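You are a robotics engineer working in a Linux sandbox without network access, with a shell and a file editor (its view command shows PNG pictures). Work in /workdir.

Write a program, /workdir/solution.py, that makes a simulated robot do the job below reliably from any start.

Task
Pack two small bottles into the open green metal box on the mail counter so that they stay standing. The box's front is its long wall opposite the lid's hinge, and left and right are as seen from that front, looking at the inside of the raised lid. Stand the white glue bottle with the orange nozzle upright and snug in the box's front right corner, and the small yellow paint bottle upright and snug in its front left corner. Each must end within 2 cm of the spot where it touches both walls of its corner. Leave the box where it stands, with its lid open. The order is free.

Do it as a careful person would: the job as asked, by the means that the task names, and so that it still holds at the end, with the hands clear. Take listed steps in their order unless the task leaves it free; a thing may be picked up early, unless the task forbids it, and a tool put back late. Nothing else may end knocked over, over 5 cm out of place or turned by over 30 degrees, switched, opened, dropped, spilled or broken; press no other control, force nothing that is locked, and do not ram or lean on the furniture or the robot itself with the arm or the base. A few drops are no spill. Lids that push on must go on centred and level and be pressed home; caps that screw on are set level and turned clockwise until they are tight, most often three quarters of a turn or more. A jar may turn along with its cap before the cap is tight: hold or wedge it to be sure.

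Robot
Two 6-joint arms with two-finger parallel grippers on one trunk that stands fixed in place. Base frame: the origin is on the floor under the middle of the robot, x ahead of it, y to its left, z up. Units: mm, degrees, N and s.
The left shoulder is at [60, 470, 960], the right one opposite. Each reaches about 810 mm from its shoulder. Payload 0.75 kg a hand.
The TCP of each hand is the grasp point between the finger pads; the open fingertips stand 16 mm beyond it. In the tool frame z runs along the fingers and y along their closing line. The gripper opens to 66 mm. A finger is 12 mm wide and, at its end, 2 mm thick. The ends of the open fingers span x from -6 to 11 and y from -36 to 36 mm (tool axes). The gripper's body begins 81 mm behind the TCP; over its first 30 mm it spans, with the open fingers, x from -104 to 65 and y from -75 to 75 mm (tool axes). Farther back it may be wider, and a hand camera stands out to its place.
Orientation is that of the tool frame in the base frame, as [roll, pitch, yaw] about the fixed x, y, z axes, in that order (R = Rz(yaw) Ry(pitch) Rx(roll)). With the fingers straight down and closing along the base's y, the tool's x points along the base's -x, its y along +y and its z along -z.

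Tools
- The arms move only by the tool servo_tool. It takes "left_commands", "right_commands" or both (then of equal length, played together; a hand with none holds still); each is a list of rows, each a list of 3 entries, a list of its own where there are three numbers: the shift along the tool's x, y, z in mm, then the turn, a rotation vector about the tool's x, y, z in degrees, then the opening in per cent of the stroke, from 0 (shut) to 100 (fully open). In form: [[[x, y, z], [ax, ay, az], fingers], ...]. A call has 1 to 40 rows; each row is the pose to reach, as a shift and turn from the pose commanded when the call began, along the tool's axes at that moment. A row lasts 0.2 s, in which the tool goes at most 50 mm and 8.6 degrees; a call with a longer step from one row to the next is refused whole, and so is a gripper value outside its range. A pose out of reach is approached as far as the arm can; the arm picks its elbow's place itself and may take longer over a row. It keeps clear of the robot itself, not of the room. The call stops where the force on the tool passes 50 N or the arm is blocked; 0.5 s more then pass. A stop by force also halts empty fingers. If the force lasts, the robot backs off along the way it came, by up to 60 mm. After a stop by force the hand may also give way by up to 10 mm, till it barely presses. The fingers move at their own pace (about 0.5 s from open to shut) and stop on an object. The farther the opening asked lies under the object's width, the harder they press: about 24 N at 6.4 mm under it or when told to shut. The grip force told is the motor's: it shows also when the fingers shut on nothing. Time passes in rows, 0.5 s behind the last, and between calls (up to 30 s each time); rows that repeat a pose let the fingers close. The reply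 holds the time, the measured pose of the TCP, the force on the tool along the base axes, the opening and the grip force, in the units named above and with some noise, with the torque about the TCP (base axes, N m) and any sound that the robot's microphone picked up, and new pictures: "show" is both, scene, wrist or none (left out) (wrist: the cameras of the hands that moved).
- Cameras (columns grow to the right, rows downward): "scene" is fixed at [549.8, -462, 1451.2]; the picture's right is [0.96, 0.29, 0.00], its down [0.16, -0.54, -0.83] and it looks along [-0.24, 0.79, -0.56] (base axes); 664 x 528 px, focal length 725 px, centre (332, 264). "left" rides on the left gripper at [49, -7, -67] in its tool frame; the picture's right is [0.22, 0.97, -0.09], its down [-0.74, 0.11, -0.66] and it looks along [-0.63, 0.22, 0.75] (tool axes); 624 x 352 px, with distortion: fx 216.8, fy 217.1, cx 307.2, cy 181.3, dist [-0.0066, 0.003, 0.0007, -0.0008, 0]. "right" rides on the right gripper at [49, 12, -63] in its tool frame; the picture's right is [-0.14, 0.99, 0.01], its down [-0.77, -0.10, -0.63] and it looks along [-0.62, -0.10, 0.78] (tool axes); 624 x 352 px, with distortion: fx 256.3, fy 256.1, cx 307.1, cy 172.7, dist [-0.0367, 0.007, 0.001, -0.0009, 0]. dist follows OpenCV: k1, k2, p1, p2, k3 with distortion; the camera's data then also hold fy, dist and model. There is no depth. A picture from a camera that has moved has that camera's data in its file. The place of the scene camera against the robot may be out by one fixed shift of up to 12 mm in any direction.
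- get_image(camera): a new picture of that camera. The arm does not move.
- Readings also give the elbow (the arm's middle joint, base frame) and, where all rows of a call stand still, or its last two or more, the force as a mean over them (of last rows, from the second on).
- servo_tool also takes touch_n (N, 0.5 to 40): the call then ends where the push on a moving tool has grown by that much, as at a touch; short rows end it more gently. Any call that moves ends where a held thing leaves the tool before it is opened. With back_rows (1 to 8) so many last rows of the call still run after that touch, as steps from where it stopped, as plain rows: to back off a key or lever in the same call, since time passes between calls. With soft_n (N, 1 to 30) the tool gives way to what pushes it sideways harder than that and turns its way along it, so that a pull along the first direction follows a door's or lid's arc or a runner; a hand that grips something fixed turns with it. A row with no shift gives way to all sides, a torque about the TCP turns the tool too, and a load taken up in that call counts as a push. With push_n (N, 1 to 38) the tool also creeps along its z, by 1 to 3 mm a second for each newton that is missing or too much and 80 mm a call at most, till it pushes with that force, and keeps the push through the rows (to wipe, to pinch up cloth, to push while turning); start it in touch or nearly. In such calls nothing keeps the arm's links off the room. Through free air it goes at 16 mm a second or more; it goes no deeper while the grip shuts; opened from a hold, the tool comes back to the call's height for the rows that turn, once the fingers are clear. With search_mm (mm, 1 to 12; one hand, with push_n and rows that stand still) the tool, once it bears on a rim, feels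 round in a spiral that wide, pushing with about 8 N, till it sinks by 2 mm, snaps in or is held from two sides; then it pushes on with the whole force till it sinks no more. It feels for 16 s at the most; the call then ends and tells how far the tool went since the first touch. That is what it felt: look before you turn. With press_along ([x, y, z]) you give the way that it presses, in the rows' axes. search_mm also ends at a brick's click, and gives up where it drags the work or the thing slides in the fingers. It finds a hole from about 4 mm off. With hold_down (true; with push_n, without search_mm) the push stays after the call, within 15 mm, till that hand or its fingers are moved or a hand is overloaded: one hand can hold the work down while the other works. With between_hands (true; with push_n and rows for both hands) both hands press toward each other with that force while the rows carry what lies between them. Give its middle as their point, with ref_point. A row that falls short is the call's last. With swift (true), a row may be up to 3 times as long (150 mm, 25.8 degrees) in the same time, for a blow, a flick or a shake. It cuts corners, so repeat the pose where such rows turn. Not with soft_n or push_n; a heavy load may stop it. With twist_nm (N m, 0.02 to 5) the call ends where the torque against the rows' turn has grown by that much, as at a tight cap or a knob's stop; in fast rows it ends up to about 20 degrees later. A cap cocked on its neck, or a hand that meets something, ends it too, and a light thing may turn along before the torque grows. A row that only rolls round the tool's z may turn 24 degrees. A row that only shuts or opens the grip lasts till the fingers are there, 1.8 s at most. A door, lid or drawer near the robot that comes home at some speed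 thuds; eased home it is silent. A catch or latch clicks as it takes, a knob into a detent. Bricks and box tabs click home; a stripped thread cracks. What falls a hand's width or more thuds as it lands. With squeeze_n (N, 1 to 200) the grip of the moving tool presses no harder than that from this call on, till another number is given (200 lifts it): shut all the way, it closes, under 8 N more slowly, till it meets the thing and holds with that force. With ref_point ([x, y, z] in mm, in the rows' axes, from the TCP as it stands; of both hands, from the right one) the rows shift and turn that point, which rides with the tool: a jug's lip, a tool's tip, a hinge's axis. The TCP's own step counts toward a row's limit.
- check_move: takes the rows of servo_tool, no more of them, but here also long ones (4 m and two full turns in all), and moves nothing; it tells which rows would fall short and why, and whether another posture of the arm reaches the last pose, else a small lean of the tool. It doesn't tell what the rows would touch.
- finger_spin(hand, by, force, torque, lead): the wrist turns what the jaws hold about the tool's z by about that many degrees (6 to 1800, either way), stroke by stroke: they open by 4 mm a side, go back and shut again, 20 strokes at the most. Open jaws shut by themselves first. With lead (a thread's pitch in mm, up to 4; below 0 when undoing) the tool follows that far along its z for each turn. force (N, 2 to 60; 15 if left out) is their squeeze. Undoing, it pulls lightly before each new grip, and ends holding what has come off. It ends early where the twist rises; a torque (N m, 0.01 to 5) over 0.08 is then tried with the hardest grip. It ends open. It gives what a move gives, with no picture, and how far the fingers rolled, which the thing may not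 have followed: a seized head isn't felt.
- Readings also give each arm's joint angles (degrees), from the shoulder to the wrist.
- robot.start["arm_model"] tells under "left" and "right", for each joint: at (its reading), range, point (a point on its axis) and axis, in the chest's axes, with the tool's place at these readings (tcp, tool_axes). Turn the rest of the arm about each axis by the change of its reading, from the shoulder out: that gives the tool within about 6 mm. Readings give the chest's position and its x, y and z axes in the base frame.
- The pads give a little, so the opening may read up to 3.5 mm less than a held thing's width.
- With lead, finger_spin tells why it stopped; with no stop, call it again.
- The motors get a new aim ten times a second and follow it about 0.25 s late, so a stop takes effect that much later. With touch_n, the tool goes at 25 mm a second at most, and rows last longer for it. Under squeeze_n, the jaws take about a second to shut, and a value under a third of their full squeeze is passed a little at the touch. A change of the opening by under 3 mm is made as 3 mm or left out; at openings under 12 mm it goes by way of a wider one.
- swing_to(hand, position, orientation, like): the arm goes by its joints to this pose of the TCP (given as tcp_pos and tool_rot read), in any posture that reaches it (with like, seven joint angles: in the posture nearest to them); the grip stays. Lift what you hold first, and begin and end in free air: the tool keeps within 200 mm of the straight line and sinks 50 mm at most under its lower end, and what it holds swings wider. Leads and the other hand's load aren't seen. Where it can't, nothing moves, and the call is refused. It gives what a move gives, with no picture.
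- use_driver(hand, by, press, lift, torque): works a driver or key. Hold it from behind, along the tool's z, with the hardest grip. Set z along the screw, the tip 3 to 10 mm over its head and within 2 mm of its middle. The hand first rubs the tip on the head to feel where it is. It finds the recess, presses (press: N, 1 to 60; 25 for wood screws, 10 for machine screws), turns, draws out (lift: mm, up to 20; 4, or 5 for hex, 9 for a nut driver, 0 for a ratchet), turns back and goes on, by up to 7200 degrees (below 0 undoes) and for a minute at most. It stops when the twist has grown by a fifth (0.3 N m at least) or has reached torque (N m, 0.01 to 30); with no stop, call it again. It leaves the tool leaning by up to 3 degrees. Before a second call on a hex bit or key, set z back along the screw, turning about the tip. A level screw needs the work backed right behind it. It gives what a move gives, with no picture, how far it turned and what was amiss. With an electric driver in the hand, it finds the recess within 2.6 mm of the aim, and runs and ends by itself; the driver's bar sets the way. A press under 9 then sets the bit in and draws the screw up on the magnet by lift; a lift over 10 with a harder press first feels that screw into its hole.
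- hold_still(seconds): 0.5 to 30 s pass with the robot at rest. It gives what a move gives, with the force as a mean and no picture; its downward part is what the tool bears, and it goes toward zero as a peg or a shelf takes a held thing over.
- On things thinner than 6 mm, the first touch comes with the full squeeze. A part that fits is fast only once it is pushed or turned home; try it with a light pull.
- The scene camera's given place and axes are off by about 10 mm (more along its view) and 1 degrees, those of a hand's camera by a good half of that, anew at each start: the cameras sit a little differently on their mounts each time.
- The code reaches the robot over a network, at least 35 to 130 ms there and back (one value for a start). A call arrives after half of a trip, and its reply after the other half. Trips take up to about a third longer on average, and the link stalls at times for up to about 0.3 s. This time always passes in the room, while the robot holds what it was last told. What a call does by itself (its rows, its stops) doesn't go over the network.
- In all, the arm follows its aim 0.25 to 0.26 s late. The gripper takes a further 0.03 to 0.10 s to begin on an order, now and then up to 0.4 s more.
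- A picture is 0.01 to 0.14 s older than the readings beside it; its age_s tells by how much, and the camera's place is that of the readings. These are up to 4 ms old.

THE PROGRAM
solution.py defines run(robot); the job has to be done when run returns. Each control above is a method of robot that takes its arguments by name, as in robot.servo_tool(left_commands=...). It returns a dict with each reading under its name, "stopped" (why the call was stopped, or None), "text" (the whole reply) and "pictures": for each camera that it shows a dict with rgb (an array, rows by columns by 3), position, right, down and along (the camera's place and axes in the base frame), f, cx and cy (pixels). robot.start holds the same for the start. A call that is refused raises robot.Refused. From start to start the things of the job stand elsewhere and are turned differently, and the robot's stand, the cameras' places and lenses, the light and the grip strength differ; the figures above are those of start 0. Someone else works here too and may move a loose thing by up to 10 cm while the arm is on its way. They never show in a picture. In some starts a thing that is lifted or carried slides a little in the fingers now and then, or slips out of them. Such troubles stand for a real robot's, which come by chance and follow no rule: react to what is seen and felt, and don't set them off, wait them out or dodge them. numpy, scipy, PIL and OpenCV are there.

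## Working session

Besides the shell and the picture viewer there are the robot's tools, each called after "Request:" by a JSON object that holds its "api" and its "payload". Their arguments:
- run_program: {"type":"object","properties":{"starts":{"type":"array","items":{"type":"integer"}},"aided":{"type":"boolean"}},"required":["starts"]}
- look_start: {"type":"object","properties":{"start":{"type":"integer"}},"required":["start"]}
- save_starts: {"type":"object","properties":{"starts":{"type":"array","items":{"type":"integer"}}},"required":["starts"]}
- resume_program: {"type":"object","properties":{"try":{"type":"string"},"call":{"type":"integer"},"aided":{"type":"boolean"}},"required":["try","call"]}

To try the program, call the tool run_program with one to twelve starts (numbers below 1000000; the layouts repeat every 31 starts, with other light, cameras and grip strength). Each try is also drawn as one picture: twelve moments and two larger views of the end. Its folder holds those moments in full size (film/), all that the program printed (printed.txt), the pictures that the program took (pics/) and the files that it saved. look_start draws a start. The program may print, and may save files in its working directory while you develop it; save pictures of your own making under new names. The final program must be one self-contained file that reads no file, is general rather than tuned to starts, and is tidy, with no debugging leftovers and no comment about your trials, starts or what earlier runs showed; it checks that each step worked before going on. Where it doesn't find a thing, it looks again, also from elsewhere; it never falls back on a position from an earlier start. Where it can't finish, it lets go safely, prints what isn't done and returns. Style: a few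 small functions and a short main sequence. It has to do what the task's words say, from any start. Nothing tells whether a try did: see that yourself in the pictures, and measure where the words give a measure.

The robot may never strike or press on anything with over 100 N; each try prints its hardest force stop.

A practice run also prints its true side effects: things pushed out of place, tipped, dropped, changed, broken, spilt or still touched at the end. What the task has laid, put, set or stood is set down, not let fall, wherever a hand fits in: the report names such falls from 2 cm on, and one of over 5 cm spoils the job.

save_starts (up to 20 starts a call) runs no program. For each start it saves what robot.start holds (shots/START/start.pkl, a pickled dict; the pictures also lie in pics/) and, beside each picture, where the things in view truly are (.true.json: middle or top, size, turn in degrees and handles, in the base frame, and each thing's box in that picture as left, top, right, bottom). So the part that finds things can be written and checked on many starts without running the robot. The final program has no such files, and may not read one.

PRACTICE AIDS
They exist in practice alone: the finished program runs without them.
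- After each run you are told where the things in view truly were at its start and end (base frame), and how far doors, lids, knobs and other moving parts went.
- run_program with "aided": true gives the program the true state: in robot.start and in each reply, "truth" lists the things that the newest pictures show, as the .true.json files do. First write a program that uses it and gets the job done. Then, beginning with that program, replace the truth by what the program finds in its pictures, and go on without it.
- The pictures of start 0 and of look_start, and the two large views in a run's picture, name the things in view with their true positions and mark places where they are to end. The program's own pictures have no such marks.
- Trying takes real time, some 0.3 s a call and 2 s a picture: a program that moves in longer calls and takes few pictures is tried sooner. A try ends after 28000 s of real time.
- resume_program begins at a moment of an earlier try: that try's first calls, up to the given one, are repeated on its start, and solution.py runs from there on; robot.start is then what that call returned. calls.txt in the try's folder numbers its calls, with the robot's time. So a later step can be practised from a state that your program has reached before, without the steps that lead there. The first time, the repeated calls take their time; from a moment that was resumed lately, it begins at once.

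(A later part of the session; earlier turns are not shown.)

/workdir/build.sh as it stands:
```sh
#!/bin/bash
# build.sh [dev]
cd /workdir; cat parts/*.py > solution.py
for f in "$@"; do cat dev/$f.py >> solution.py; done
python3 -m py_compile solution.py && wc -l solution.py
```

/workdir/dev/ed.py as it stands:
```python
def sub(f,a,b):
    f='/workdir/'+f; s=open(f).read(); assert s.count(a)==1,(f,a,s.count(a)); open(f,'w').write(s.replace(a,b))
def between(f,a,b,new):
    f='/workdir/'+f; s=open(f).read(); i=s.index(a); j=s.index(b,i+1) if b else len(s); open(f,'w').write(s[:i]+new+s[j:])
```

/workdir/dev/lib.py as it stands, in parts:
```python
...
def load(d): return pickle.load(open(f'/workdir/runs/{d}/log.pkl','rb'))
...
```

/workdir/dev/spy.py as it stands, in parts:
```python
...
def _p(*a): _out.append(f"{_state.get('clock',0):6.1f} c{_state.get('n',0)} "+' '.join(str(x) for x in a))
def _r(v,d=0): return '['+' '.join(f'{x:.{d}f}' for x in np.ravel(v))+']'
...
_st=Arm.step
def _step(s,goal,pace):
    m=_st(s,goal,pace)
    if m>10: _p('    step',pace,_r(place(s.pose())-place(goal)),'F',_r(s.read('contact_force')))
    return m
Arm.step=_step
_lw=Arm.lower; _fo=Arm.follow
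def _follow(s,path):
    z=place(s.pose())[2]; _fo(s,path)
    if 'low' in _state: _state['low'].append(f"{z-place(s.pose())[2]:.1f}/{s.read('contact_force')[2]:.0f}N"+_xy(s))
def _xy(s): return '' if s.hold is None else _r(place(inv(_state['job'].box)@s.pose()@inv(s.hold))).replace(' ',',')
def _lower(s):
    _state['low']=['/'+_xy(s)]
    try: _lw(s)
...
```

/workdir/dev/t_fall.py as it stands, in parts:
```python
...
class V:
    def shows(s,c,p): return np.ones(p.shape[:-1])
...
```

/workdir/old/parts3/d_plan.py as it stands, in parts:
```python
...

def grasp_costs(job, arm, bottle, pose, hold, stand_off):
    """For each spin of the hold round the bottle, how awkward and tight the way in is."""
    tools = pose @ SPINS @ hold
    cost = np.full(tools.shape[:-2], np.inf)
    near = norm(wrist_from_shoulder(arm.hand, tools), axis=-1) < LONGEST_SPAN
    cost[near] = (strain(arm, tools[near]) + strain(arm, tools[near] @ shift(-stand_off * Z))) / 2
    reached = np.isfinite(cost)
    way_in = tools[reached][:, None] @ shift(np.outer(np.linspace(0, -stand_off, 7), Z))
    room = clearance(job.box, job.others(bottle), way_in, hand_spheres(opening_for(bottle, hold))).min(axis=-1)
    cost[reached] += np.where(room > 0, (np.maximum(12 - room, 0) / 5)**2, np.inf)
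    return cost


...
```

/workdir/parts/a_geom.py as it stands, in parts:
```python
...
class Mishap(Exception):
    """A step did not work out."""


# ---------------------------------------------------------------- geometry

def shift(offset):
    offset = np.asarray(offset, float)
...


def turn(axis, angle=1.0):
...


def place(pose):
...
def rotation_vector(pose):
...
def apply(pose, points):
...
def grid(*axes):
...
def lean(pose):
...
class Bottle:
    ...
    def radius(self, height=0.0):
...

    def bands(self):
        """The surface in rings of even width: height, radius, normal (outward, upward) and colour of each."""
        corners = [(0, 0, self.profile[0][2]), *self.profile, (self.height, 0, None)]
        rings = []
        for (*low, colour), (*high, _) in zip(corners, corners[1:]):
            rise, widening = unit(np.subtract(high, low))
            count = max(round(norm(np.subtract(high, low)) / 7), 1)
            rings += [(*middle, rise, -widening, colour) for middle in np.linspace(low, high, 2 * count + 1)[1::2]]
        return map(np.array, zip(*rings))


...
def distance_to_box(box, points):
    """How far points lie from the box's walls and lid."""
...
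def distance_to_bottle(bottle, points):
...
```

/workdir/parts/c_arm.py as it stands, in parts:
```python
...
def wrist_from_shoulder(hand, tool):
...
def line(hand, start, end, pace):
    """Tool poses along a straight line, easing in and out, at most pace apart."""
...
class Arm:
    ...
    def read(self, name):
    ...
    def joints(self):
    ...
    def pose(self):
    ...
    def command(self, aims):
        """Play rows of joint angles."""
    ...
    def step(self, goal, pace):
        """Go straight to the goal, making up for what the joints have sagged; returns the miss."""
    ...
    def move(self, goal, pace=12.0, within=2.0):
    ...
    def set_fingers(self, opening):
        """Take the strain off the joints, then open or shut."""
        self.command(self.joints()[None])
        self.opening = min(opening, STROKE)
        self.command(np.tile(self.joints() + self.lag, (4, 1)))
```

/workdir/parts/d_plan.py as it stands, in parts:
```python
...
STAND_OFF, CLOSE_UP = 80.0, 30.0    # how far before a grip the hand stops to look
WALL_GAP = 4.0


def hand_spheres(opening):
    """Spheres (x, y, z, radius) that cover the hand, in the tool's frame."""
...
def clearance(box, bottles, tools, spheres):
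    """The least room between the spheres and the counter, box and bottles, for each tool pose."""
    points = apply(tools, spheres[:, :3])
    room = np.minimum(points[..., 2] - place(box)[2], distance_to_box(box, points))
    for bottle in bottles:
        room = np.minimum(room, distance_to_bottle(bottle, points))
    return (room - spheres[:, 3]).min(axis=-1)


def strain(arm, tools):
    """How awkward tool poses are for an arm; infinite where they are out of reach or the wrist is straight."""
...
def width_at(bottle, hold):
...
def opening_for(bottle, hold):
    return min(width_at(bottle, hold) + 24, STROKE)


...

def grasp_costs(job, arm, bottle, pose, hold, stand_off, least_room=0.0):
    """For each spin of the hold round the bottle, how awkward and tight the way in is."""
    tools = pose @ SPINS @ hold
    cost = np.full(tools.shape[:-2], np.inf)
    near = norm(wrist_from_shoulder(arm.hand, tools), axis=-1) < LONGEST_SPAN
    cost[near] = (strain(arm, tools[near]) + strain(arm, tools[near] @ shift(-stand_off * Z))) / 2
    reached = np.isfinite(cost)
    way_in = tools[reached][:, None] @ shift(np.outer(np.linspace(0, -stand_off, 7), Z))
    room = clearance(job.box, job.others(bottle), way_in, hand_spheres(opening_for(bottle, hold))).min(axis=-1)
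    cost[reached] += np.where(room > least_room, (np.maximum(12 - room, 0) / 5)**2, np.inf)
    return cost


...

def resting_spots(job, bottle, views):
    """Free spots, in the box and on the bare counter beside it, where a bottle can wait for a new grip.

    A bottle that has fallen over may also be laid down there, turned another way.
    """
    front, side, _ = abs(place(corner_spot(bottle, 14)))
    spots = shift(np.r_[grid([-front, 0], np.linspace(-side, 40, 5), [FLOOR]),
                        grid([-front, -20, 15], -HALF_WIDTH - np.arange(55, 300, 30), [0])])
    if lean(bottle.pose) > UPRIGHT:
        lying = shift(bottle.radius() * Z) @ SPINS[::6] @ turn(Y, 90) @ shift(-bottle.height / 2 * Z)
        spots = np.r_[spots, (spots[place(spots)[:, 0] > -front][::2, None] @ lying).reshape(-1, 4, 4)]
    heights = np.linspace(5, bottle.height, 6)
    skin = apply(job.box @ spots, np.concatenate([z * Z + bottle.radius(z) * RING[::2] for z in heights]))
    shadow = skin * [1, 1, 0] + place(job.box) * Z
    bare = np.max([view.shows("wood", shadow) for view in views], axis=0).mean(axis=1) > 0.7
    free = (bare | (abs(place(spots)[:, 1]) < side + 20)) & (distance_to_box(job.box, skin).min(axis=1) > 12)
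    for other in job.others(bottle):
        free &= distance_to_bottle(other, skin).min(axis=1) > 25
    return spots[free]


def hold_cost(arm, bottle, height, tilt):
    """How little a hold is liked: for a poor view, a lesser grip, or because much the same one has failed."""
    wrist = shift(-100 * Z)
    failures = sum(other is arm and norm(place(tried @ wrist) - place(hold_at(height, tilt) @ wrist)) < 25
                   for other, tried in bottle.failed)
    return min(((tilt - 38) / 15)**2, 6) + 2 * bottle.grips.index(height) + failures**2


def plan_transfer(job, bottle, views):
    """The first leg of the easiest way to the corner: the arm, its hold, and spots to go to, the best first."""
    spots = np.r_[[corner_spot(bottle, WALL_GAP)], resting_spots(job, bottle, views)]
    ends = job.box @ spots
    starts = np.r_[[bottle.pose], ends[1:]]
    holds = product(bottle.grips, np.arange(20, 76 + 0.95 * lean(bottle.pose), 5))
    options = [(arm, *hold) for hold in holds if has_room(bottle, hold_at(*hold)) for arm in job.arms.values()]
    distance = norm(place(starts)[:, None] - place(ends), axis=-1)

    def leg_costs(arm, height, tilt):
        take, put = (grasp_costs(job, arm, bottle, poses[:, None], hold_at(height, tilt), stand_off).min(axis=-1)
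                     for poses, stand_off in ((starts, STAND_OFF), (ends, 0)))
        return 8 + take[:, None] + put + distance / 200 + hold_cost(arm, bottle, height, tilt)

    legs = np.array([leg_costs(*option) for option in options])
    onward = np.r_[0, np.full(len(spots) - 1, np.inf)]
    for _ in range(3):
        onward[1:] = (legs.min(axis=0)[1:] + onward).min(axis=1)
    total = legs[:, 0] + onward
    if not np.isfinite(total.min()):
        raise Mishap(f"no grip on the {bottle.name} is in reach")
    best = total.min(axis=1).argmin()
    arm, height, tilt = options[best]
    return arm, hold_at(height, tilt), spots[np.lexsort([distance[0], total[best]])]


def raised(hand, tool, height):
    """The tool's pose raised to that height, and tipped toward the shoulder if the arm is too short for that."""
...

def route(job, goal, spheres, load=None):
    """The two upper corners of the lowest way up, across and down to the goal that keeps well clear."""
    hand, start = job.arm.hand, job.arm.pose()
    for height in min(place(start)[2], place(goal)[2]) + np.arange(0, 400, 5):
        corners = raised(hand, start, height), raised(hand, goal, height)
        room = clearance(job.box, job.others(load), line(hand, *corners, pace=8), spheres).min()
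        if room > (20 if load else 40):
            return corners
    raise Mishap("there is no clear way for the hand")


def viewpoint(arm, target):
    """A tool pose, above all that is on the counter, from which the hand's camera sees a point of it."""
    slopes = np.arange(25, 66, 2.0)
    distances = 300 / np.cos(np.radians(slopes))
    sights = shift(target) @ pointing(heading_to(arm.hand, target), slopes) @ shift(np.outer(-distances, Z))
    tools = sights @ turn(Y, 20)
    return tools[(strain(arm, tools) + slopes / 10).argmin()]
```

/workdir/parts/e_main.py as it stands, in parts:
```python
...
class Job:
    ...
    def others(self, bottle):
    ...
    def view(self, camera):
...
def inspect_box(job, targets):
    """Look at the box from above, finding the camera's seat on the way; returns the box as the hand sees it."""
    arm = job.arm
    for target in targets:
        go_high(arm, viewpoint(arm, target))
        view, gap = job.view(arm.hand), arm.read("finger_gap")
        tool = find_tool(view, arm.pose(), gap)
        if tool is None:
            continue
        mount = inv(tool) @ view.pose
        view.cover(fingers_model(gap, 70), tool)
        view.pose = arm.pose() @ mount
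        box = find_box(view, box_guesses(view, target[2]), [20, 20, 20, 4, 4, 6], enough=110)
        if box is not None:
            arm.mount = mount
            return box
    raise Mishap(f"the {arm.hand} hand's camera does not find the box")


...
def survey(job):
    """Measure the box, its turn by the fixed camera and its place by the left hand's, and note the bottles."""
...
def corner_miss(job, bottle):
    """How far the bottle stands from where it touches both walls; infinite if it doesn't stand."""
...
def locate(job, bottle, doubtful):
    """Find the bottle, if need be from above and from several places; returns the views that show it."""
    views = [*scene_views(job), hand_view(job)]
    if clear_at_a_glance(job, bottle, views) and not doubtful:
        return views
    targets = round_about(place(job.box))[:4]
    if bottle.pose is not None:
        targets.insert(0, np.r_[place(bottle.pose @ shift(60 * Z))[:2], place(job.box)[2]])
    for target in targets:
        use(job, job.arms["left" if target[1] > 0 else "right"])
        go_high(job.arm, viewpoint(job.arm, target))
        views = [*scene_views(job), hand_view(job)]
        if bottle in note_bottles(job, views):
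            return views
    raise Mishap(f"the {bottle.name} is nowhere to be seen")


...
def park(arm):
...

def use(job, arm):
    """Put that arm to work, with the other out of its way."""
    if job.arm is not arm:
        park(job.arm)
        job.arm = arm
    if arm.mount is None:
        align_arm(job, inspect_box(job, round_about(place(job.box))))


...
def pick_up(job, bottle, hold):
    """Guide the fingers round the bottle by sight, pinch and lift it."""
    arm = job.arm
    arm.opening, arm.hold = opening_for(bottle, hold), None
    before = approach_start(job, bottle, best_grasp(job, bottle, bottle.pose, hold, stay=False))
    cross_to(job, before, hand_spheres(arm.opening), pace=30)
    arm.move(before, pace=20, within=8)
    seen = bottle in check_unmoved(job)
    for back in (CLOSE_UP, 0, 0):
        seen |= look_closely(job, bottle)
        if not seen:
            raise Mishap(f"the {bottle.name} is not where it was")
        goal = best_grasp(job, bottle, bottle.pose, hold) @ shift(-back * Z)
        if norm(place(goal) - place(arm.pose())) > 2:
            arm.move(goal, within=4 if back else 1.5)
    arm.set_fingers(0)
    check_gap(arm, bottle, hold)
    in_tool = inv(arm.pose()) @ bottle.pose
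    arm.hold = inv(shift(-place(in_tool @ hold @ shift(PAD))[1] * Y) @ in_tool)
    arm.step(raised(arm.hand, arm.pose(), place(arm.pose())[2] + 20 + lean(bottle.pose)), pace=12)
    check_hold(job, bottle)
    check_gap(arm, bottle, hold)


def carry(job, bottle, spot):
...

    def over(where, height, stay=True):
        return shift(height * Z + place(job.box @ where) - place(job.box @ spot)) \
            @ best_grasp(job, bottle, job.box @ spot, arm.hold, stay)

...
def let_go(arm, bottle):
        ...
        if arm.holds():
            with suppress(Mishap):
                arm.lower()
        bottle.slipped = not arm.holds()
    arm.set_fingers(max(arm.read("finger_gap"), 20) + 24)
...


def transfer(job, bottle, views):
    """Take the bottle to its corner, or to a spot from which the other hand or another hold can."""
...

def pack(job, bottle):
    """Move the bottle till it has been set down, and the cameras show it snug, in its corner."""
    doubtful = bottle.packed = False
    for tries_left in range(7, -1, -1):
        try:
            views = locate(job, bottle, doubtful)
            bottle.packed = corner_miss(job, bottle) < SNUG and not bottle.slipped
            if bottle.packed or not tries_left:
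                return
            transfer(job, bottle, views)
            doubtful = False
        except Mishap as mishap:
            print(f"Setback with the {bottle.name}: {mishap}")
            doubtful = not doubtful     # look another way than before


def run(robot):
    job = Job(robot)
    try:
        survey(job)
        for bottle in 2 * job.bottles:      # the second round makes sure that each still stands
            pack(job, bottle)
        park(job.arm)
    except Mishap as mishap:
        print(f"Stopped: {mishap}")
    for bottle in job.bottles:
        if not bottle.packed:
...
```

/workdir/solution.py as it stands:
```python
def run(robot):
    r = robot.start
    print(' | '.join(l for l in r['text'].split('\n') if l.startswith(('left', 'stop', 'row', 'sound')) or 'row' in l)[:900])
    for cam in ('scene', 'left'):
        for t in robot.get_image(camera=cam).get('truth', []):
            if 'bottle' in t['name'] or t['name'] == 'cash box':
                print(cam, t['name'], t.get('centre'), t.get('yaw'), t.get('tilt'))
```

```bash
cd /workdir/dev; cat > z.py <<'E'
from ed import *
A,B,C,D,M=['parts/'+x+'.py' for x in ('a_geom','b_vision','c_arm','d_plan','e_main')]
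sub(A,'''    """A step did not work out."""
''','''    """A step did not work out."""


class Impasse(Mishap):
    """As things are seen now, there is no step to take."""
''')
# arm
sub(C,'''        for _ in range(3):
            miss = self.step(goal, pace)
            if miss > 25:
''','''        """Step to the goal and correct the miss; one that stays large means that something is in the way."""
        for allowed in (25, 9, 7):
            miss = self.step(goal, pace)
            if miss > max(allowed, within):
''')
sub(C,'''        self.command(self.joints()[None])
''','''        with suppress(Mishap):
            self.command(self.joints()[None])
''')
# planning
sub(D,'''"""The least room between the spheres and the counter, box and bottles, for each tool pose."""''',
'''"""The room that each sphere has from the counter, box and bottles, for each tool pose."""''')
sub(D,'''    return (room - spheres[:, 3]).min(axis=-1)
''','''    return room - spheres[:, 3]
''')
sub(D,'''    return min(width_at(bottle, hold) + 24, STROKE)''','''    return min(width_at(bottle, hold) + (14 if lean(bottle.pose) > UPRIGHT else 24), STROKE)''')
between(D,'def grasp_costs','def resting_spots','''def grasp_costs(job, arm, bottle, pose, hold, stand_off, least_room=-4.0):
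    """For each spin of the hold round the bottle, how awkward and tight the way in is.

    The spheres are a little larger than the hand, so as a last resort they may overlap a thing.
    """
    tools = pose @ SPINS @ hold
    cost = np.full(tools.shape[:-2], np.inf)
    near = norm(wrist_from_shoulder(arm.hand, tools), axis=-1) < LONGEST_SPAN
    cost[near] = (strain(arm, tools[near]) + np.minimum(strain(arm, tools[near] @ shift(-stand_off * Z)), 60)) / 2
    reached = np.isfinite(cost)
    way_in = tools[reached][:, None] @ shift(np.outer(np.arange(0, stand_off + 1, 13), -Z))
    room = clearance(job.box, job.others(bottle), way_in, hand_spheres(opening_for(bottle, hold))).min(axis=(1, 2))
    cost[reached] += np.where(room > least_room, (np.maximum(12 - room, 0) / 5)**2 - 15 * np.minimum(room, 0), np.inf)
    return cost


def best_grasp(job, bottle, pose, hold, stay=True):
    """The best tool pose that has the hold on the bottle in that pose; stay favours the hand's present turn.

    Where that gains reach or room, the hold may be tilted a little and, if still to be taken, less deep.
    """
    held = job.arm.holds()
    pivot, stand_off = (np.zeros(3), 0) if held else (place(hold @ shift(PAD)), STAND_OFF)
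    leans, backs = grid(np.arange(-8, 9, 2), [0] if held else [0, 2, 4]).T
    holds = shift(pivot) @ turn(hold[:3, 1], leans) @ shift(-pivot) @ hold @ shift(np.outer(backs, -Z))
    tools = (pose @ SPINS @ holds[:, None]).reshape(-1, 4, 4)
    cost = np.concatenate([grasp_costs(job, job.arm, bottle, pose, each, stand_off, -6) + price
                           for each, price in zip(holds, 1.5 * abs(leans) + 4 * backs)])
    cost += 0.5 * stay * norm(rotation_vector(inv(job.arm.pose()) @ tools), axis=-1)
    if not np.isfinite(cost.min()):
        raise Mishap(f"there is no room or reach for the hand at the {bottle.name}")
    return tools[cost.argmin()]


def approach_start(job, bottle, grasp):
    """Where the way to a grasp begins: under its line if there is room, for the camera sees more from there."""
    offsets = grid([30, 20, 10, 0, -25], [0, -25, 25], [-STAND_OFF])
    ways = grasp @ shift(np.linspace(offsets, -CLOSE_UP * Z, 6))
    room = clearance(job.box, job.others(bottle), ways, hand_spheres(job.arm.opening)).min(axis=(0, 2))
    usable = np.isfinite(strain(job.arm, ways[0])) & (room > -6)
    if not usable.any():
        raise Mishap(f"there is no way in to the {bottle.name}")
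    return ways[0, usable][(np.minimum(room, 25) - abs(offsets[:, 1]) / 2)[usable].argmax()]


''')
sub(D,'''def resting_spots(job, bottle, views):''','''def entry_for(bottle, spot):
    """Where a bottle comes down on its way to a spot: in the box, that is well clear of the walls."""
    room = np.array([HALF_DEPTH, HALF_WIDTH, np.inf]) - WALL - bottle.radius() - 18
    inside = (abs(place(spot)) < room + 20).all(axis=-1, keepdims=True)
    return shift(inside * (np.clip(place(spot), -room, room) - place(spot))) @ spot


def vacant(job, bottle, spots, gap):
    """Whether the other bottle leaves that gap at the spots and at the ways down to them."""
    skin = apply(job.box @ [spots, entry_for(bottle, spots)], bottle.skin())
    return np.all([distance_to_bottle(other, skin).min(axis=(0, -1)) > gap for other in job.others(bottle)], axis=0)


def resting_spots(job, bottle, views):''')
between(D,'''    heights = np.linspace(5, bottle.height, 6)
''','def hold_cost','''    skin = apply(job.box @ spots, bottle.skin())
    shadow = skin * [1, 1, 0] + place(job.box) * Z
    bare = np.max([view.shows("wood", shadow) for view in views], axis=0).mean(axis=1) > 0.7
    free = (bare | (abs(place(spots)[:, 1]) < side + 20)) & (distance_to_box(job.box, skin).min(axis=1) > 12)
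    return spots[free & vacant(job, bottle, spots, gap=25)]


''')
sub(A,'''    def bands(self):''','''    def skin(self):
        return np.concatenate([z * Z + self.radius(z) * RING[::2] for z in np.linspace(5, self.height, 8)])

    def bands(self):''')
sub(D,'''    ends = job.box @ spots
''','''    if not vacant(job, bottle, spots[0], gap=6):
        raise Impasse(f"the corner for the {bottle.name} is not free")
    ends = job.box @ spots
''')
sub(D,'raise Mishap(f"no grip on','raise Impasse(f"no grip on')
between(D,'def route','def viewpoint','''def route(job, goal, spheres, load=None):
    """The two upper corners of the lowest way up, across and down to the goal that keeps well clear.

    A load is carried low: it needs no more room on the way than it has at the ends.
    """
    hand, start, things = job.arm.hand, job.arm.pose(), (job.box, job.others(load))
    margin = np.minimum(clearance(*things, np.array([start, goal]), spheres).min(axis=0) - 1.5, 20) if load else 40
    for height in min(place(start)[2], place(goal)[2]) + np.arange(0, 400, 5):
        corners = raised(hand, start, height), raised(hand, goal, height)
        if (clearance(*things, line(hand, *corners, pace=8), spheres) > margin).all():
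            return corners
    raise Mishap("there is no clear way for the hand")


''')
# main
sub(M,'raise Mishap(f"the {bottle.name} is nowhere','raise Impasse(f"the {bottle.name} is nowhere')
between(M,'''    arm = job.arm
    room = np.array([HALF_DEPTH''','''
    def over(''','''    arm, entry = job.arm, entry_for(bottle, spot)
''')
sub(M,'+ 20 + lean(bottle.pose)), pace=12)','+ 20 + lean(bottle.pose) / 3), pace=12)')
sub(M,'''    use(job, arm)
    try:
''','''    use(job, arm)
    for other in job.others(bottle):
        other.packed = False    # it may get knocked, so it will be looked at again
    try:
''')
between(M,'def pack(job, bottle):','        park(job.arm)\n    except','''def pack(job, bottle):
    """Move the bottle till it has been set down, and the cameras show it snug, in its corner."""
    doubtful = False
    for tries_left in range(6, -1, -1):
        try:
            views = locate(job, bottle, doubtful)
            bottle.packed = corner_miss(job, bottle) < SNUG and not bottle.slipped
            if bottle.packed or not tries_left:
                return
            transfer(job, bottle, views)
            doubtful = False
        except Mishap as mishap:
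            print(f"Setback with the {bottle.name}: {mishap}")
            if doubtful and isinstance(mishap, Impasse):
                return
            doubtful = not doubtful     # look another way than before


def run(robot):
    job = Job(robot)
    try:
        survey(job)
        for bottle in 3 * job.bottles + job.bottles[:1]:    # one may be in the other's way, or get knocked by it
            if not bottle.packed:
                pack(job, bottle)
''')
sub('dev/spy.py','''Arm.step=_step
''','''Arm.step=_step
_mv=Arm.move
def _move(s,goal,pace=12.0,within=2.0):
    _state['ms']=[]
    try: _mv(s,goal,pace,within)
    finally: _p('     mv',within,*[f'{m:.1f}' for m in _state.pop('ms')],'at',_r(place(inv(_state['job'].box)@s.pose()@(inv(s.hold) if s.holds() and s.hold is not None else shift(PAD)))),'F',_r(s.read('contact_force')))
Arm.move=_move
''')
sub('dev/spy.py','''    m=_st(s,goal,pace)
''','''    m=_st(s,goal,pace); _state.get('ms',[]).append(m)
''')
E
python z.py; cd ..; ./build.sh; cd dev; export OMP_NUM_THREADS=1 OPENBLAS_NUM_THREADS=1; time python t_var.py
```

```text
1105 solution.py
box still failing [(2, 15), (6, 21)]
counter still failing [(0, 4), (5, 7)]
cpu 3.0
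real	1m16.232s
user	2m15.314s
sys	0m8.071s
```

View /workdir/dev/v.png

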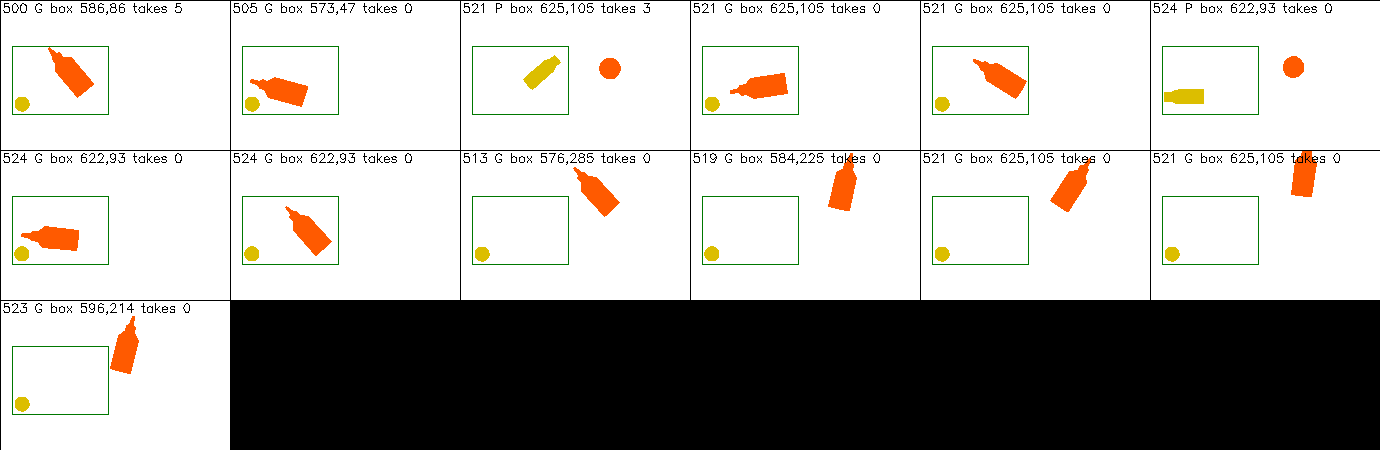

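```bash
cd /workdir/dev; cat > z.py <<'E'
from ed import *
A,B,C,D,M=['parts/'+x+'.py' for x in ('a_geom','b_vision','c_arm','d_plan','e_main')]
sub(D,'''stand_off, least_room=-4.0):
    """For each spin of the hold round the bottle, how awkward and tight the way in is.

    The spheres are a little larger than the hand, so as a last resort they may overlap a thing.
    """
''','''stand_off):
    """For each spin of the hold round the bottle, how awkward and tight the way in is."""
''')
sub(D,'room > least_room','room > LEAST_ROOM')
sub(D,'stand_off, -6)','stand_off)')
sub(D,'(room > -6)','(room > LEAST_ROOM)')
sub(D,'''WALL_GAP = 4.0
''','''WALL_GAP = 4.0
LEAST_ROOM = -6.0   # the spheres are larger than the hand, so as a last resort they may overlap a thing
''')
E
python z.py; cat > drop.py <<'E'


# ---- dev: let go on purpose once per bottle, to exercise the recovery
_rng=None; _dropped=set(); _ct=cross_to
def cross_to(job,goal,spheres,pace,load=None):
    global _rng
    if _rng is None: _rng=np.random.default_rng(int(abs(place(job.box)).sum()*10))
    if load and load.name not in _dropped and abs(place(inv(job.box)@goal)[1])<120:
        _dropped.add(load.name); arm=job.arm
        c=route(job,goal,spheres,load); path=line(arm.hand,*c,10)
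        arm.move(c[0],pace,6); arm.move(path[int(_rng.uniform(0.25,1)*len(path))],pace,6)
        base=place(arm.pose()@inv(arm.hold)); inside=abs(apply(inv(job.box),base[None])[0,1])<95
        for k in range(40):
            a=_rng.uniform(-1,1)*(180 if inside else 100); ax=turn(Z,a)[:3,1]
            t=shift(base+5*Z)@turn(ax,22)@shift(-base)@arm.pose()
            if np.isfinite(strain(arm,line(arm.hand,arm.pose(),t,10))).all() and clearance(job.box,job.others(load),t[None],hand_spheres(50)).min()>10:
                arm.step(t,10); break
        _p('MISHAP FORCED DROP at',_r(apply(inv(job.box),base[None])),'toward',round(a),k); arm.set_fingers(50); arm.set_fingers(0)
        raise Mishap('forced')
    return _ct(job,goal,spheres,pace,load)
E
cd ..; ./build.sh spy drop
```

```text
1215 solution.py
```

Request:
{"api": "run_program", "payload": {"starts": [200,201,202,203,204,205], "aided": true}}

```text
start 200: the program ran to its end; ended at 373 s after 218 calls; force stops 0; side effects: none; picture: runs/033_start200/film.png
truly, at the start (base frame, mm): glue bottle middle [538.0, 18.0, 930.0], turned 25.0 degrees; cash box inside top [515.0, 250.0, 863.0], turned -84.0 degrees; acrylic paint bottle middle [547.0, -79.0, 909.0], turned -66.0 degrees; cash box middle [515.0, 250.0, 895.0], turned -84.0 degrees; cash box lid middle [628.0, 262.0, 1014.0], turned to 105.0 degrees (shut 0.0, open 105.0); tape roll middle [541.0, 508.0, 872.0], turned -64.0 degrees; label maker Z key middle [577.0, -309.0, 888.0], slid to -0.0 (shut 0.0, open 3.0); sticker pack middle [656.0, -69.0, 862.0], turned -87.0 degrees; label maker A key middle [597.0, -301.0, 888.0], slid to -0.0 (shut 0.0, open 3.0); label maker Q key middle [616.0, -293.0, 888.0],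 slid to -0.0 (shut 0.0, open 3.0); label maker S key middle [598.0, -319.0, 888.0], slid to -0.0 (shut 0.0, open 3.0); note card pack middle [660.0, -203.0, 862.0], turned -88.0 degrees; label maker W key middle [618.0, -311.0, 888.0], slid to -0.0 (shut 0.0, open 3.0)
truly, at the end (base frame, mm): glue bottle middle [460.0, 149.0, 933.0], turned 29.0 degrees; cash box inside top [500.0, 246.0, 863.0], turned -83.0 degrees; acrylic paint bottle middle [427.0, 328.0, 912.0], turned 157.0 degrees; outgoing parcel middle [477.0, 699.0, 905.0], turned -80.0 degrees; tape roll middle [541.0, 508.0, 872.0], turned -64.0 degrees; label maker print key middle [589.0, -455.0, 888.0], slid to -0.0 (shut 0.0, open 3.0); label maker clear key middle [587.0, -436.0, 888.0], slid to -0.0 (shut 0.0, open 3.0); label maker B key middle [584.0, -379.0, 888.0], slid to -0.0 (shut 0.0, open 3.0); label maker V key middle [583.0, -362.0, 888.0], slid to -0.0 (shut 0.0, open 3.0)
truly, parts that move: cash box lid turns from 0 (shut) to 105 (open) degrees: 105 at the start, 105 to 105 on the way, 105 at the end; label maker Z key slides from 0 (shut) to 3 (open) mm: -0 at the start, -0 to -0 on the way, -0 at the end; label maker A key slides from 0 (shut) to 3 (open) mm: -0 at the start, -0 to -0 on the way, -0 at the end; label maker Q key slides from 0 (shut) to 3 (open) mm: -0 at the start, -0 to -0 on the way, -0 at the end; label maker S key slides from 0 (shut) to 3 (open) mm: -0 at the start, -0 to -0 on the way, -0 at the end; label maker W key slides from 0 (shut) to 3 (open) mm: -0 at the start, -0 to -0 on the way, -0 at the end; postage print key slides from 0 (shut) to 3 (open) mm: -0 at the start, -0 to -0 on the way, -0 at the end; sealer arm turns from 0 (shut) to 16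 (open) degrees: -0 at the start, -0 to -0 on the way, -0 at the end
Setback with the paint bottle: the right hand does not get where it should
Setback with the paint bottle: the left hand does not get where it should
Setback with the paint bottle: the paint bottle has left the fingers
Setback with the glue bottle: the glue bottle has left the fingers

start 201: the program ran to its end; ended at 551 s after 318 calls; force stops 0; side effects: none; picture: runs/033_start201/film.png
truly, at the start (base frame, mm): glue bottle middle [592.0, -116.0, 922.0], turned -156.0 degrees; cash box inside top [558.0, 122.0, 855.0], turned -87.0 degrees; acrylic paint bottle middle [519.0, -205.0, 901.0], turned 46.0 degrees; label maker switch middle [573.0, -407.0, 884.0], slid to 0.0 (shut 0.0, open 16.0); label maker Z key middle [591.0, -406.0, 879.0], slid to -0.0 (shut 0.0, open 3.0); label maker X key middle [588.0, -424.0, 879.0], slid to -0.0 (shut 0.0, open 3.0); label maker A key middle [612.0, -404.0, 879.0], slid to -0.0 (shut 0.0, open 3.0); sticker pack middle [670.0, -209.0, 854.0], turned -64.0 degrees; label maker C key middle [585.0, -441.0, 879.0], slid to -0.0 (shut 0.0, open 3.0); label maker S key middle [609.0, -421.0, 879.0], slid to -0.0 (shut 0.0, open 3.0); cash box middle [558.0, 122.0, 887.0], turned -87.0 degrees; label maker Q key middle [633.0, -402.0, 879.0], slid to -0.0 (shut 0.0, open 3.0); label maker V key middle [582.0, -458.0, 879.0], slid to -0.0 (shut 0.0, open 3.0); label maker D key middle [606.0, -439.0, 879.0], slid to -0.0 (shut 0.0, open 3.0); label maker W key middle [630.0, -419.0, 879.0], slid to -0.0 (shut 0.0, open 3.0); label maker B key middle [579.0, -475.0, 879.0], slid to -0.0 (shut 0.0, open 3.0)
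truly, at the end (base frame, mm): glue bottle middle [514.0, 31.0, 925.0], turned 77.0 degrees; cash box inside top [557.0, 122.0, 855.0], turned -87.0 degrees; acrylic paint bottle middle [493.0, 215.0, 904.0], turned 72.0 degrees; label maker print key middle [563.0, -550.0, 879.0], slid to -0.0 (shut 0.0, open 3.0); label maker clear key middle [566.0, -531.0, 879.0], slid to -0.0 (shut 0.0, open 3.0); label maker M key middle [573.0, -510.0, 879.0], slid to -0.0 (shut 0.0, open 3.0); label maker N key middle [576.0, -493.0, 879.0], slid to -0.0 (shut 0.0, open 3.0); label maker B key middle [579.0, -475.0, 879.0], slid to -0.0 (shut 0.0, open 3.0); label maker L key middle [587.0, -542.0, 879.0], slid to -0.0 (shut 0.0, open 3.0); label maker K key middle [590.0, -525.0, 879.0], slid to -0.0 (shut 0.0, open 3.0); label maker V key middle [582.0, -458.0, 879.0], slid to -0.0 (shut 0.0, open 3.0); label maker J key middle [593.0, -507.0, 879.0], slid to -0.0 (shut 0.0, open 3.0); label maker switch middle [573.0, -407.0, 884.0], slid to 0.0 (shut 0.0, open 16.0); label maker H key middle [597.0, -490.0, 879.0], slid to -0.0 (shut 0.0, open 3.0); label maker C key middle [585.0, -441.0, 879.0], slid to -0.0 (shut 0.0, open 3.0); label maker P key middle [605.0, -557.0, 879.0], slid to -0.0 (shut 0.0, open 3.0)
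truly, parts that move: label maker switch slides from 0 (shut) to 16 (open) mm: 0 at the start, 0 to 0 on the way, 0 at the end; label maker Z key slides from 0 (shut) to 3 (open) mm: -0 at the start, -0 to -0 on the way, -0 at the end; label maker X key slides from 0 (shut) to 3 (open) mm: -0 at the start, -0 to -0 on the way, -0 at the end; label maker A key slides from 0 (shut) to 3 (open) mm: -0 at the start, -0 to -0 on the way, -0 at the end; label maker C key slides from 0 (shut) to 3 (open) mm: -0 at the start, -0 to -0 on the way, -0 at the end; label maker S key slides from 0 (shut) to 3 (open) mm: -0 at the start, -0 to -0 on the way, -0 at the end; label maker Q key slides from 0 (shut) to 3 (open) mm: -0 at the start, -0 to -0 on the way, -0 at the end; label maker V key slides from 0 (shut) to 3 (open) mm: -0 at the start, -0 to -0 on the way, -0 at the end
Setback with the paint bottle: the paint bottle has left the fingers
Setback with the paint bottle: the left hand does not get where it should
Setback with the glue bottle: the right hand does not get where it should
Setback with the glue bottle: the glue bottle has left the fingers
Setback with the glue bottle: the left hand does not get where it should
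Setback with the glue bottle: the right hand does not get where it should
Setback with the glue bottle: the left hand does not get where it should
Setback with the glue bottle: the right hand does not get where it should
Setback with the glue bottle: the left hand does not get where it should
Setback with the glue bottle: the right hand does not get where it should
Setback with the glue bottle: the left hand does not get where it should
Setback with the glue bottle: the right hand does not get where it should

start 202: the program ran to its end; ended at 752 s after 466 calls; force stops 0; side effects: glue bottle tipped; picture: runs/033_start202/film.png
truly, at the start (base frame, mm): glue bottle middle [593.0, -90.0, 920.0], turned -84.0 degrees; cash box inside top [603.0, 139.0, 853.0], turned -95.0 degrees; acrylic paint bottle middle [571.0, -166.0, 899.0], turned -49.0 degrees; label maker print key middle [531.0, -550.0, 877.0], slid to -0.0 (shut 0.0, open 3.0); label maker clear key middle [535.0, -532.0, 877.0], slid to -0.0 (shut 0.0, open 3.0); invoice middle [588.0, -733.0, 851.0], its own corners [[469.0, -863.0, 851.0], [684.0, -881.0, 851.0], [708.0, -603.0, 850.0], [492.0, -585.0, 851.0]], 100% lying open; label maker L key middle [556.0, -543.0, 877.0], slid to -0.0 (shut 0.0, open 3.0); label maker P key middle [573.0, -559.0, 877.0], slid to -0.0 (shut 0.0, open 3.0); label maker M key middle [543.0, -511.0, 877.0], slid to -0.0 (shut 0.0, open 3.0); label maker K key middle [560.0, -526.0, 877.0], slid to -0.0 (shut 0.0, open 3.0); label maker O key middle [577.0, -541.0, 877.0], slid to -0.0 (shut 0.0, open 3.0); label maker N key middle [546.0, -494.0, 877.0], slid to -0.0 (shut 0.0, open 3.0); label maker J key middle [563.0, -509.0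, 877.0], slid to -0.0 (shut 0.0, open 3.0); label maker I key middle [581.0, -524.0, 877.0], slid to -0.0 (shut 0.0, open 3.0); label maker B key middle [550.0, -476.0, 877.0], slid to -0.0 (shut 0.0, open 3.0); label maker H key middle [567.0, -492.0, 877.0], slid to -0.0 (shut 0.0, open 3.0)
truly, at the end (base frame, mm): glue bottle middle [631.0, 195.0, 878.0], turned -27.0 degrees; cash box inside top [604.0, 147.0, 853.0], turned -96.0 degrees; acrylic paint bottle middle [560.0, 250.0, 902.0], turned 150.0 degrees; label maker print key middle [531.0, -550.0, 877.0], slid to -0.0 (shut 0.0, open 3.0); label maker clear key middle [535.0, -532.0, 877.0], slid to -0.0 (shut 0.0, open 3.0); label maker M key middle [543.0, -511.0, 877.0], slid to -0.0 (shut 0.0, open 3.0); label maker N key middle [546.0, -494.0, 877.0], slid to -0.0 (shut 0.0, open 3.0); label maker L key middle [556.0, -543.0, 877.0], slid to -0.0 (shut 0.0, open 3.0); label maker B key middle [550.0, -476.0, 877.0], slid to -0.0 (shut 0.0, open 3.0); label maker K key middle [560.0, -526.0, 877.0], slid to -0.0 (shut 0.0, open 3.0); label maker V key middle [553.0, -459.0, 877.0], slid to -0.0 (shut 0.0, open 3.0); label maker J key middle [563.0, -509.0, 877.0], slid to -0.0 (shut 0.0, open 3.0); label maker H key middle [567.0, -492.0, 877.0], slid to -0.0 (shut 0.0, open 3.0); label maker switch middle [546.0, -408.0, 882.0], slid to 0.0 (shut 0.0, open 16.0); label maker C key middle [557.0, -442.0, 877.0], slid to -0.0 (shut 0.0, open 3.0); label maker P key middle [573.0, -559.0, 877.0], slid to -0.0 (shut 0.0, open 3.0)
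truly, parts that move: label maker print key slides from 0 (shut) to 3 (open) mm: -0 at the start, -0 to -0 on the way, -0 at the end; label maker clear key slides from 0 (shut) to 3 (open) mm: -0 at the start, -0 to -0 on the way, -0 at the end; label maker L key slides from 0 (shut) to 3 (open) mm: -0 at the start, -0 to -0 on the way, -0 at the end; label maker P key slides from 0 (shut) to 3 (open) mm: -0 at the start, -0 to -0 on the way, -0 at the end; label maker M key slides from 0 (shut) to 3 (open) mm: -0 at the start, -0 to -0 on the way, -0 at the end; label maker K key slides from 0 (shut) to 3 (open) mm: -0 at the start, -0 to -0 on the way, -0 at the end; label maker O key slides from 0 (shut) to 3 (open) mm: -0 at the start, -0 to -0 on the way, -0 at the end; label maker N key slides from 0 (shut) to 3 (open) mm: -0 at the start, -0 to -0 on the way, -0 at the end
Setback with the paint bottle: the right hand does not get where it should
Setback with the paint bottle: the right hand does not get where it should
Setback with the paint bottle: the left hand does not get where it should
Setback with the paint bottle: the left hand does not get where it should
Setback with the paint bottle: the paint bottle has left the fingers
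Setback with the glue bottle: the corner for the glue bottle is not free
Setback with the glue bottle: the corner for the glue bottle is not free
Setback with the paint bottle: the left hand does not get where it should
Setback with the glue bottle: the right hand does not get where it should
Setback with the glue bottle: the right hand does not get where it should
Setback with the glue bottle: the left hand does not get where it should
Setback with the glue bottle: the left hand does not get where it should
Setback with the glue bottle: the glue bottle has left the fingers
Setback with the glue bottle: the left hand does not get where it should
Setback with the glue bottle: the left hand does not get where it should
Setback with the glue bottle: the glue bottle has left the fingers
Setback with the glue bottle: the glue bottle has left the fingers
Setback with the glue bottle: the glue bottle has left the fingers
Setback with the glue bottle: stopped in row 7 (left hand): the held thing left the tool; the commanded pose is now the measured one
Not done: the glue bottle is not seen standing in its corner.

start 203: the program ran to its end; ended at 972 s after 547 calls; force stops 0; side effects: glue bottle tipped; picture: runs/033_start203/film.png
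truly, at the start (base frame, mm): glue bottle middle [609.0, 33.0, 934.0], turned -107.0 degrees; cash box inside top [576.0, 285.0, 867.0], turned -85.0 degrees; acrylic paint bottle middle [564.0, -25.0, 913.0], turned -94.0 degrees; cash box middle [576.0, 285.0, 899.0], turned -85.0 degrees; cash box lid middle [689.0, 295.0, 1018.0], turned to 105.0 degrees (shut 0.0, open 105.0); label maker switch middle [610.0, -281.0, 897.0], slid to 0.0 (shut 0.0, open 16.0)
truly, at the end (base frame, mm): glue bottle middle [797.0, 106.0, 890.0], turned 11.0 degrees; cash box inside top [570.0, 303.0, 867.0], turned -89.0 degrees; acrylic paint bottle middle [505.0, 402.0, 916.0], turned -117.0 degrees; outgoing parcel middle [547.0, 735.0, 954.0], turned 8.0 degrees; tape roll middle [580.0, 558.0, 876.0], turned -134.0 degrees
truly, parts that move: cash box lid turns from 0 (shut) to 105 (open) degrees: 105 at the start, 105 to 105 on the way, 105 at the end; label maker switch slides from 0 (shut) to 16 (open) mm: 0 at the start, 0 to 0 on the way, 0 at the end; label maker Z key slides from 0 (shut) to 3 (open) mm: -0 at the start, -0 to -0 on the way, -0 at the end; label maker A key slides from 0 (shut) to 3 (open) mm: -0 at the start, -0 to -0 on the way, -0 at the end; label maker Q key slides from 0 (shut) to 3 (open) mm: -0 at the start, -0 to -0 on the way, -0 at the end; label maker S key slides from 0 (shut) to 3 (open) mm: -0 at the start, -0 to -0 on the way, -0 at the end; label maker W key slides from 0 (shut) to 3 (open) mm: -0 at the start, -0 to -0 on the way, -0 at the end; label maker D key slides from 0 (shut) to 3 (open) mm: -0 at the start, -0 to -0 on the way, -0 at the end
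Setback with the paint bottle: the left hand does not get where it should
Setback with the paint bottle: the left hand does not get where it should
Setback with the paint bottle: the paint bottle has left the fingers
Setback with the paint bottle: stopped in row 8 (left hand): the held thing left the tool; the commanded pose is now the measured one
Setback with the paint bottle: stopped in row 8 (left hand): the held thing left the tool; the commanded pose is now the measured one
Setback with the paint bottle: the paint bottle has left the fingers
Setback with the glue bottle: the paint bottle has been moved
Setback with the glue bottle: the paint bottle has been moved
Setback with the glue bottle: the glue bottle has left the fingers
Setback with the glue bottle: the left hand does not get where it should
Setback with the glue bottle: the glue bottle has left the fingers
Setback with the paint bottle: the left hand does not get where it should
Setback with the glue bottle: the right hand does not get where it should
Setback with the glue bottle: the right hand does not get where it should
Setback with the glue bottle: the right hand does not get where it should
Setback with the glue bottle: the right hand does not get where it should
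Setback with the glue bottle: the right hand does not get where it should
Setback with the glue bottle: the right hand does not get where it should
Setback with the glue bottle: the right hand does not get where it should
Setback with the glue bottle: the right hand does not get where it should
Setback with the glue bottle: the right hand does not get where it should
Setback with the glue bottle: the left hand does not get where it should
Setback with the glue bottle: stopped in row 8 (right hand): the held thing left the tool; the commanded pose is now the measured one
Setback with the glue bottle: the glue bottle is nowhere to be seen
Not done: the glue bottle is not seen standing in its corner.

start 204: the program ran to its end; ended at 595 s after 359 calls; force stops 0; side effects: acrylic paint bottle was dropped, not set down; acrylic paint bottle was let fall 12 cm into its place; picture: runs/033_start204/film.png
truly, at the start (base frame, mm): glue bottle middle [588.0, 24.0, 927.0], turned 49.0 degrees; cash box inside top [549.0, 231.0, 860.0], turned -87.0 degrees; acrylic paint bottle middle [544.0, -58.0, 906.0], turned -144.0 degrees; cash box middle [549.0, 231.0, 892.0], turned -87.0 degrees; cash box lid middle [662.0, 236.0, 1011.0], turned to 105.0 degrees (shut 0.0, open 105.0); tape roll middle [563.0, 503.0, 869.0], turned -87.0 degrees; label maker Z key middle [586.0, -303.0, 885.0], slid to -0.0 (shut 0.0, open 3.0); label maker A key middle [607.0, -298.0, 885.0], slid to -0.0 (shut 0.0, open 3.0); sticker pack middle [663.0, -100.0, 859.0], turned -103.0 degrees; label maker S key middle [605.0, -316.0, 885.0], slid to -0.0 (shut 0.0, open 3.0); label maker Q key middle [627.0, -294.0, 885.0], slid to -0.0 (shut 0.0, open 3.0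)
truly, at the end (base frame, mm): glue bottle middle [484.0, 170.0, 930.0], turned 35.0 degrees; cash box inside top [536.0, 260.0, 860.0], turned -93.0 degrees; acrylic paint bottle middle [478.0, 356.0, 909.0], turned -136.0 degrees; outgoing parcel middle [537.0, 680.0, 927.0], turned -83.0 degrees; tape roll middle [563.0, 503.0, 869.0], turned -87.0 degrees; label maker N key middle [579.0, -390.0, 885.0], slid to -0.0 (shut 0.0, open 3.0); label maker B key middle [581.0, -372.0, 885.0], slid to -0.0 (shut 0.0, open 3.0); label maker V key middle [582.0, -355.0, 885.0], slid to -0.0 (shut 0.0, open 3.0); label maker H key middle [600.0, -385.0, 885.0], slid to -0.0 (shut 0.0, open 3.0)
truly, parts that move: cash box lid turns from 0 (shut) to 105 (open) degrees: 105 at the start, 105 to 105 on the way, 105 at the end; label maker Z key slides from 0 (shut) to 3 (open) mm: -0 at the start, -0 to -0 on the way, -0 at the end; label maker A key slides from 0 (shut) to 3 (open) mm: -0 at the start, -0 to -0 on the way, -0 at the end; label maker S key slides from 0 (shut) to 3 (open) mm: -0 at the start, -0 to -0 on the way, -0 at the end; label maker Q key slides from 0 (shut) to 3 (open) mm: -0 at the start, -0 to -0 on the way, -0 at the end; label maker M key slides from 0 (shut) to 3 (open) mm: -0 at the start, -0 to -0 on the way, -0 at the end; label maker L key slides from 0 (shut) to 3 (open) mm: -0 at the start, -0 to -0 on the way, -0 at the end; label maker P key slides from 0 (shut) to 3 (open) mm: -0 at the start, -0 to -0 on the way, -0 at the end
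Setback with the paint bottle: the left hand does not get where it should
Setback with the paint bottle: the right hand does not get where it should
Setback with the paint bottle: the left hand does not get where it should
Setback with the paint bottle: the right hand does not get where it should
Setback with the paint bottle: the left hand does not get where it should
Setback with the glue bottle: the left hand does not get where it should
Setback with the glue bottle: the glue bottle has left the fingers
Setback with the paint bottle: the paint bottle has left the fingers
Setback with the paint bottle: the paint bottle has left the fingers
Setback with the paint bottle: the paint bottle has been moved
Setback with the paint bottle: stopped in row 6 (left hand): the held thing left the tool; the commanded pose is now the measured one

start 205: the program ran to its end; ended at 697 s after 425 calls; force stops 0; side effects: none; picture: runs/033_start205/film.png
truly, at the start (base frame, mm): glue bottle middle [565.0, -7.0, 935.0], turned 158.0 degrees; cash box inside top [533.0, 186.0, 868.0], turned -88.0 degrees; acrylic paint bottle middle [548.0, -106.0, 914.0], turned -64.0 degrees; cash box middle [533.0, 186.0, 900.0], turned -88.0 degrees; label maker print key middle [541.0, -496.0, 893.0], slid to -0.0 (shut 0.0, open 3.0); label maker clear key middle [545.0, -478.0, 893.0], slid to -0.0 (shut 0.0, open 3.0); invoice middle [619.0, -681.0, 866.0], its own corners [[516.0, -824.0, 866.0], [732.0, -817.0, 866.0], [723.0, -538.0, 866.0], [507.0, -545.0, 866.0]], 100% lying open; label maker L key middle [566.0, -489.0, 893.0], slid to -0.0 (shut 0.0, open 3.0); cash box lid middle [647.0, 190.0, 1019.0], turned to 105.0 degrees (shut 0.0, open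 105.0); label maker P key middle [584.0, -504.0, 893.0], slid to -0.0 (shut 0.0, open 3.0); label maker K key middle [570.0, -472.0, 893.0], slid to -0.0 (shut 0.0, open 3.0); label maker O key middle [587.0, -487.0, 893.0], slid to -0.0 (shut 0.0, open 3.0); label maker middle [602.0, -428.0, 887.0], turned -102.0 degrees; label maker R key middle [605.0, -401.0, 893.0], slid to -0.0 (shut 0.0, open 3.0); tape roll middle [570.0, 427.0, 877.0], turned -111.0 degrees; label maker E key middle [608.0, -384.0, 893.0], slid to -0.0 (shut 0.0, open 3.0)
truly, at the end (base frame, mm): glue bottle middle [482.0, 105.0, 938.0], turned -18.0 degrees; cash box inside top [532.0, 190.0, 868.0], turned -88.0 degrees; acrylic paint bottle middle [469.0, 277.0, 917.0], turned 162.0 degrees; outgoing parcel middle [527.0, 637.0, 910.0], turned -84.0 degrees; label maker print key middle [541.0, -496.0, 893.0], slid to -0.0 (shut 0.0, open 3.0); label maker clear key middle [545.0, -478.0, 893.0], slid to -0.0 (shut 0.0, open 3.0); label maker M key middle [553.0, -457.0, 893.0], slid to -0.0 (shut 0.0, open 3.0); label maker L key middle [566.0, -489.0, 893.0], slid to -0.0 (shut 0.0, open 3.0); label maker N key middle [556.0, -439.0, 893.0], slid to -0.0 (shut 0.0, open 3.0); label maker K key middle [570.0, -472.0, 893.0], slid to -0.0 (shut 0.0, open 3.0); label maker B key middle [560.0, -422.0, 893.0], slid to -0.0 (shut 0.0, open 3.0); label maker J key middle [573.0, -455.0, 893.0], slid to -0.0 (shut 0.0, open 3.0); label maker P key middle [584.0, -504.0, 893.0], slid to -0.0 (shut 0.0, open 3.0); label maker O key middle [587.0, -487.0, 893.0], slid to -0.0 (shut 0.0, open 3.0); label maker V key middle [563.0, -405.0, 893.0], slid to -0.0 (shut 0.0, open 3.0); label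 maker H key middle [577.0, -438.0, 893.0], slid to -0.0 (shut 0.0, open 3.0)
truly, parts that move: label maker print key slides from 0 (shut) to 3 (open) mm: -0 at the start, -0 to -0 on the way, -0 at the end; label maker clear key slides from 0 (shut) to 3 (open) mm: -0 at the start, -0 to -0 on the way, -0 at the end; label maker L key slides from 0 (shut) to 3 (open) mm: -0 at the start, -0 to -0 on the way, -0 at the end; cash box lid turns from 0 (shut) to 105 (open) degrees: 105 at the start, 105 to 105 on the way, 105 at the end; label maker P key slides from 0 (shut) to 3 (open) mm: -0 at the start, -0 to -0 on the way, -0 at the end; label maker K key slides from 0 (shut) to 3 (open) mm: -0 at the start, -0 to -0 on the way, -0 at the end; label maker O key slides from 0 (shut) to 3 (open) mm: -0 at the start, -0 to -0 on the way, -0 at the end; label maker R key slides from 0 (shut) to 3 (open) mm: -0 at the start, -0 to -0 on the way, -0 at the end
Setback with the paint bottle: the left hand does not get where it should
Setback with the paint bottle: the paint bottle has left the fingers
Setback with the glue bottle: the left hand does not get where it should
Setback with the glue bottle: the right hand does not get where it should
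Setback with the glue bottle: the left hand does not get where it should
Setback with the glue bottle: the right hand does not get where it should
Setback with the glue bottle: the left hand does not get where it should
Setback with the glue bottle: the right hand does not get where it should
Setback with the glue bottle: the left hand does not get where it should
Setback with the glue bottle: the glue bottle has left the fingers
```

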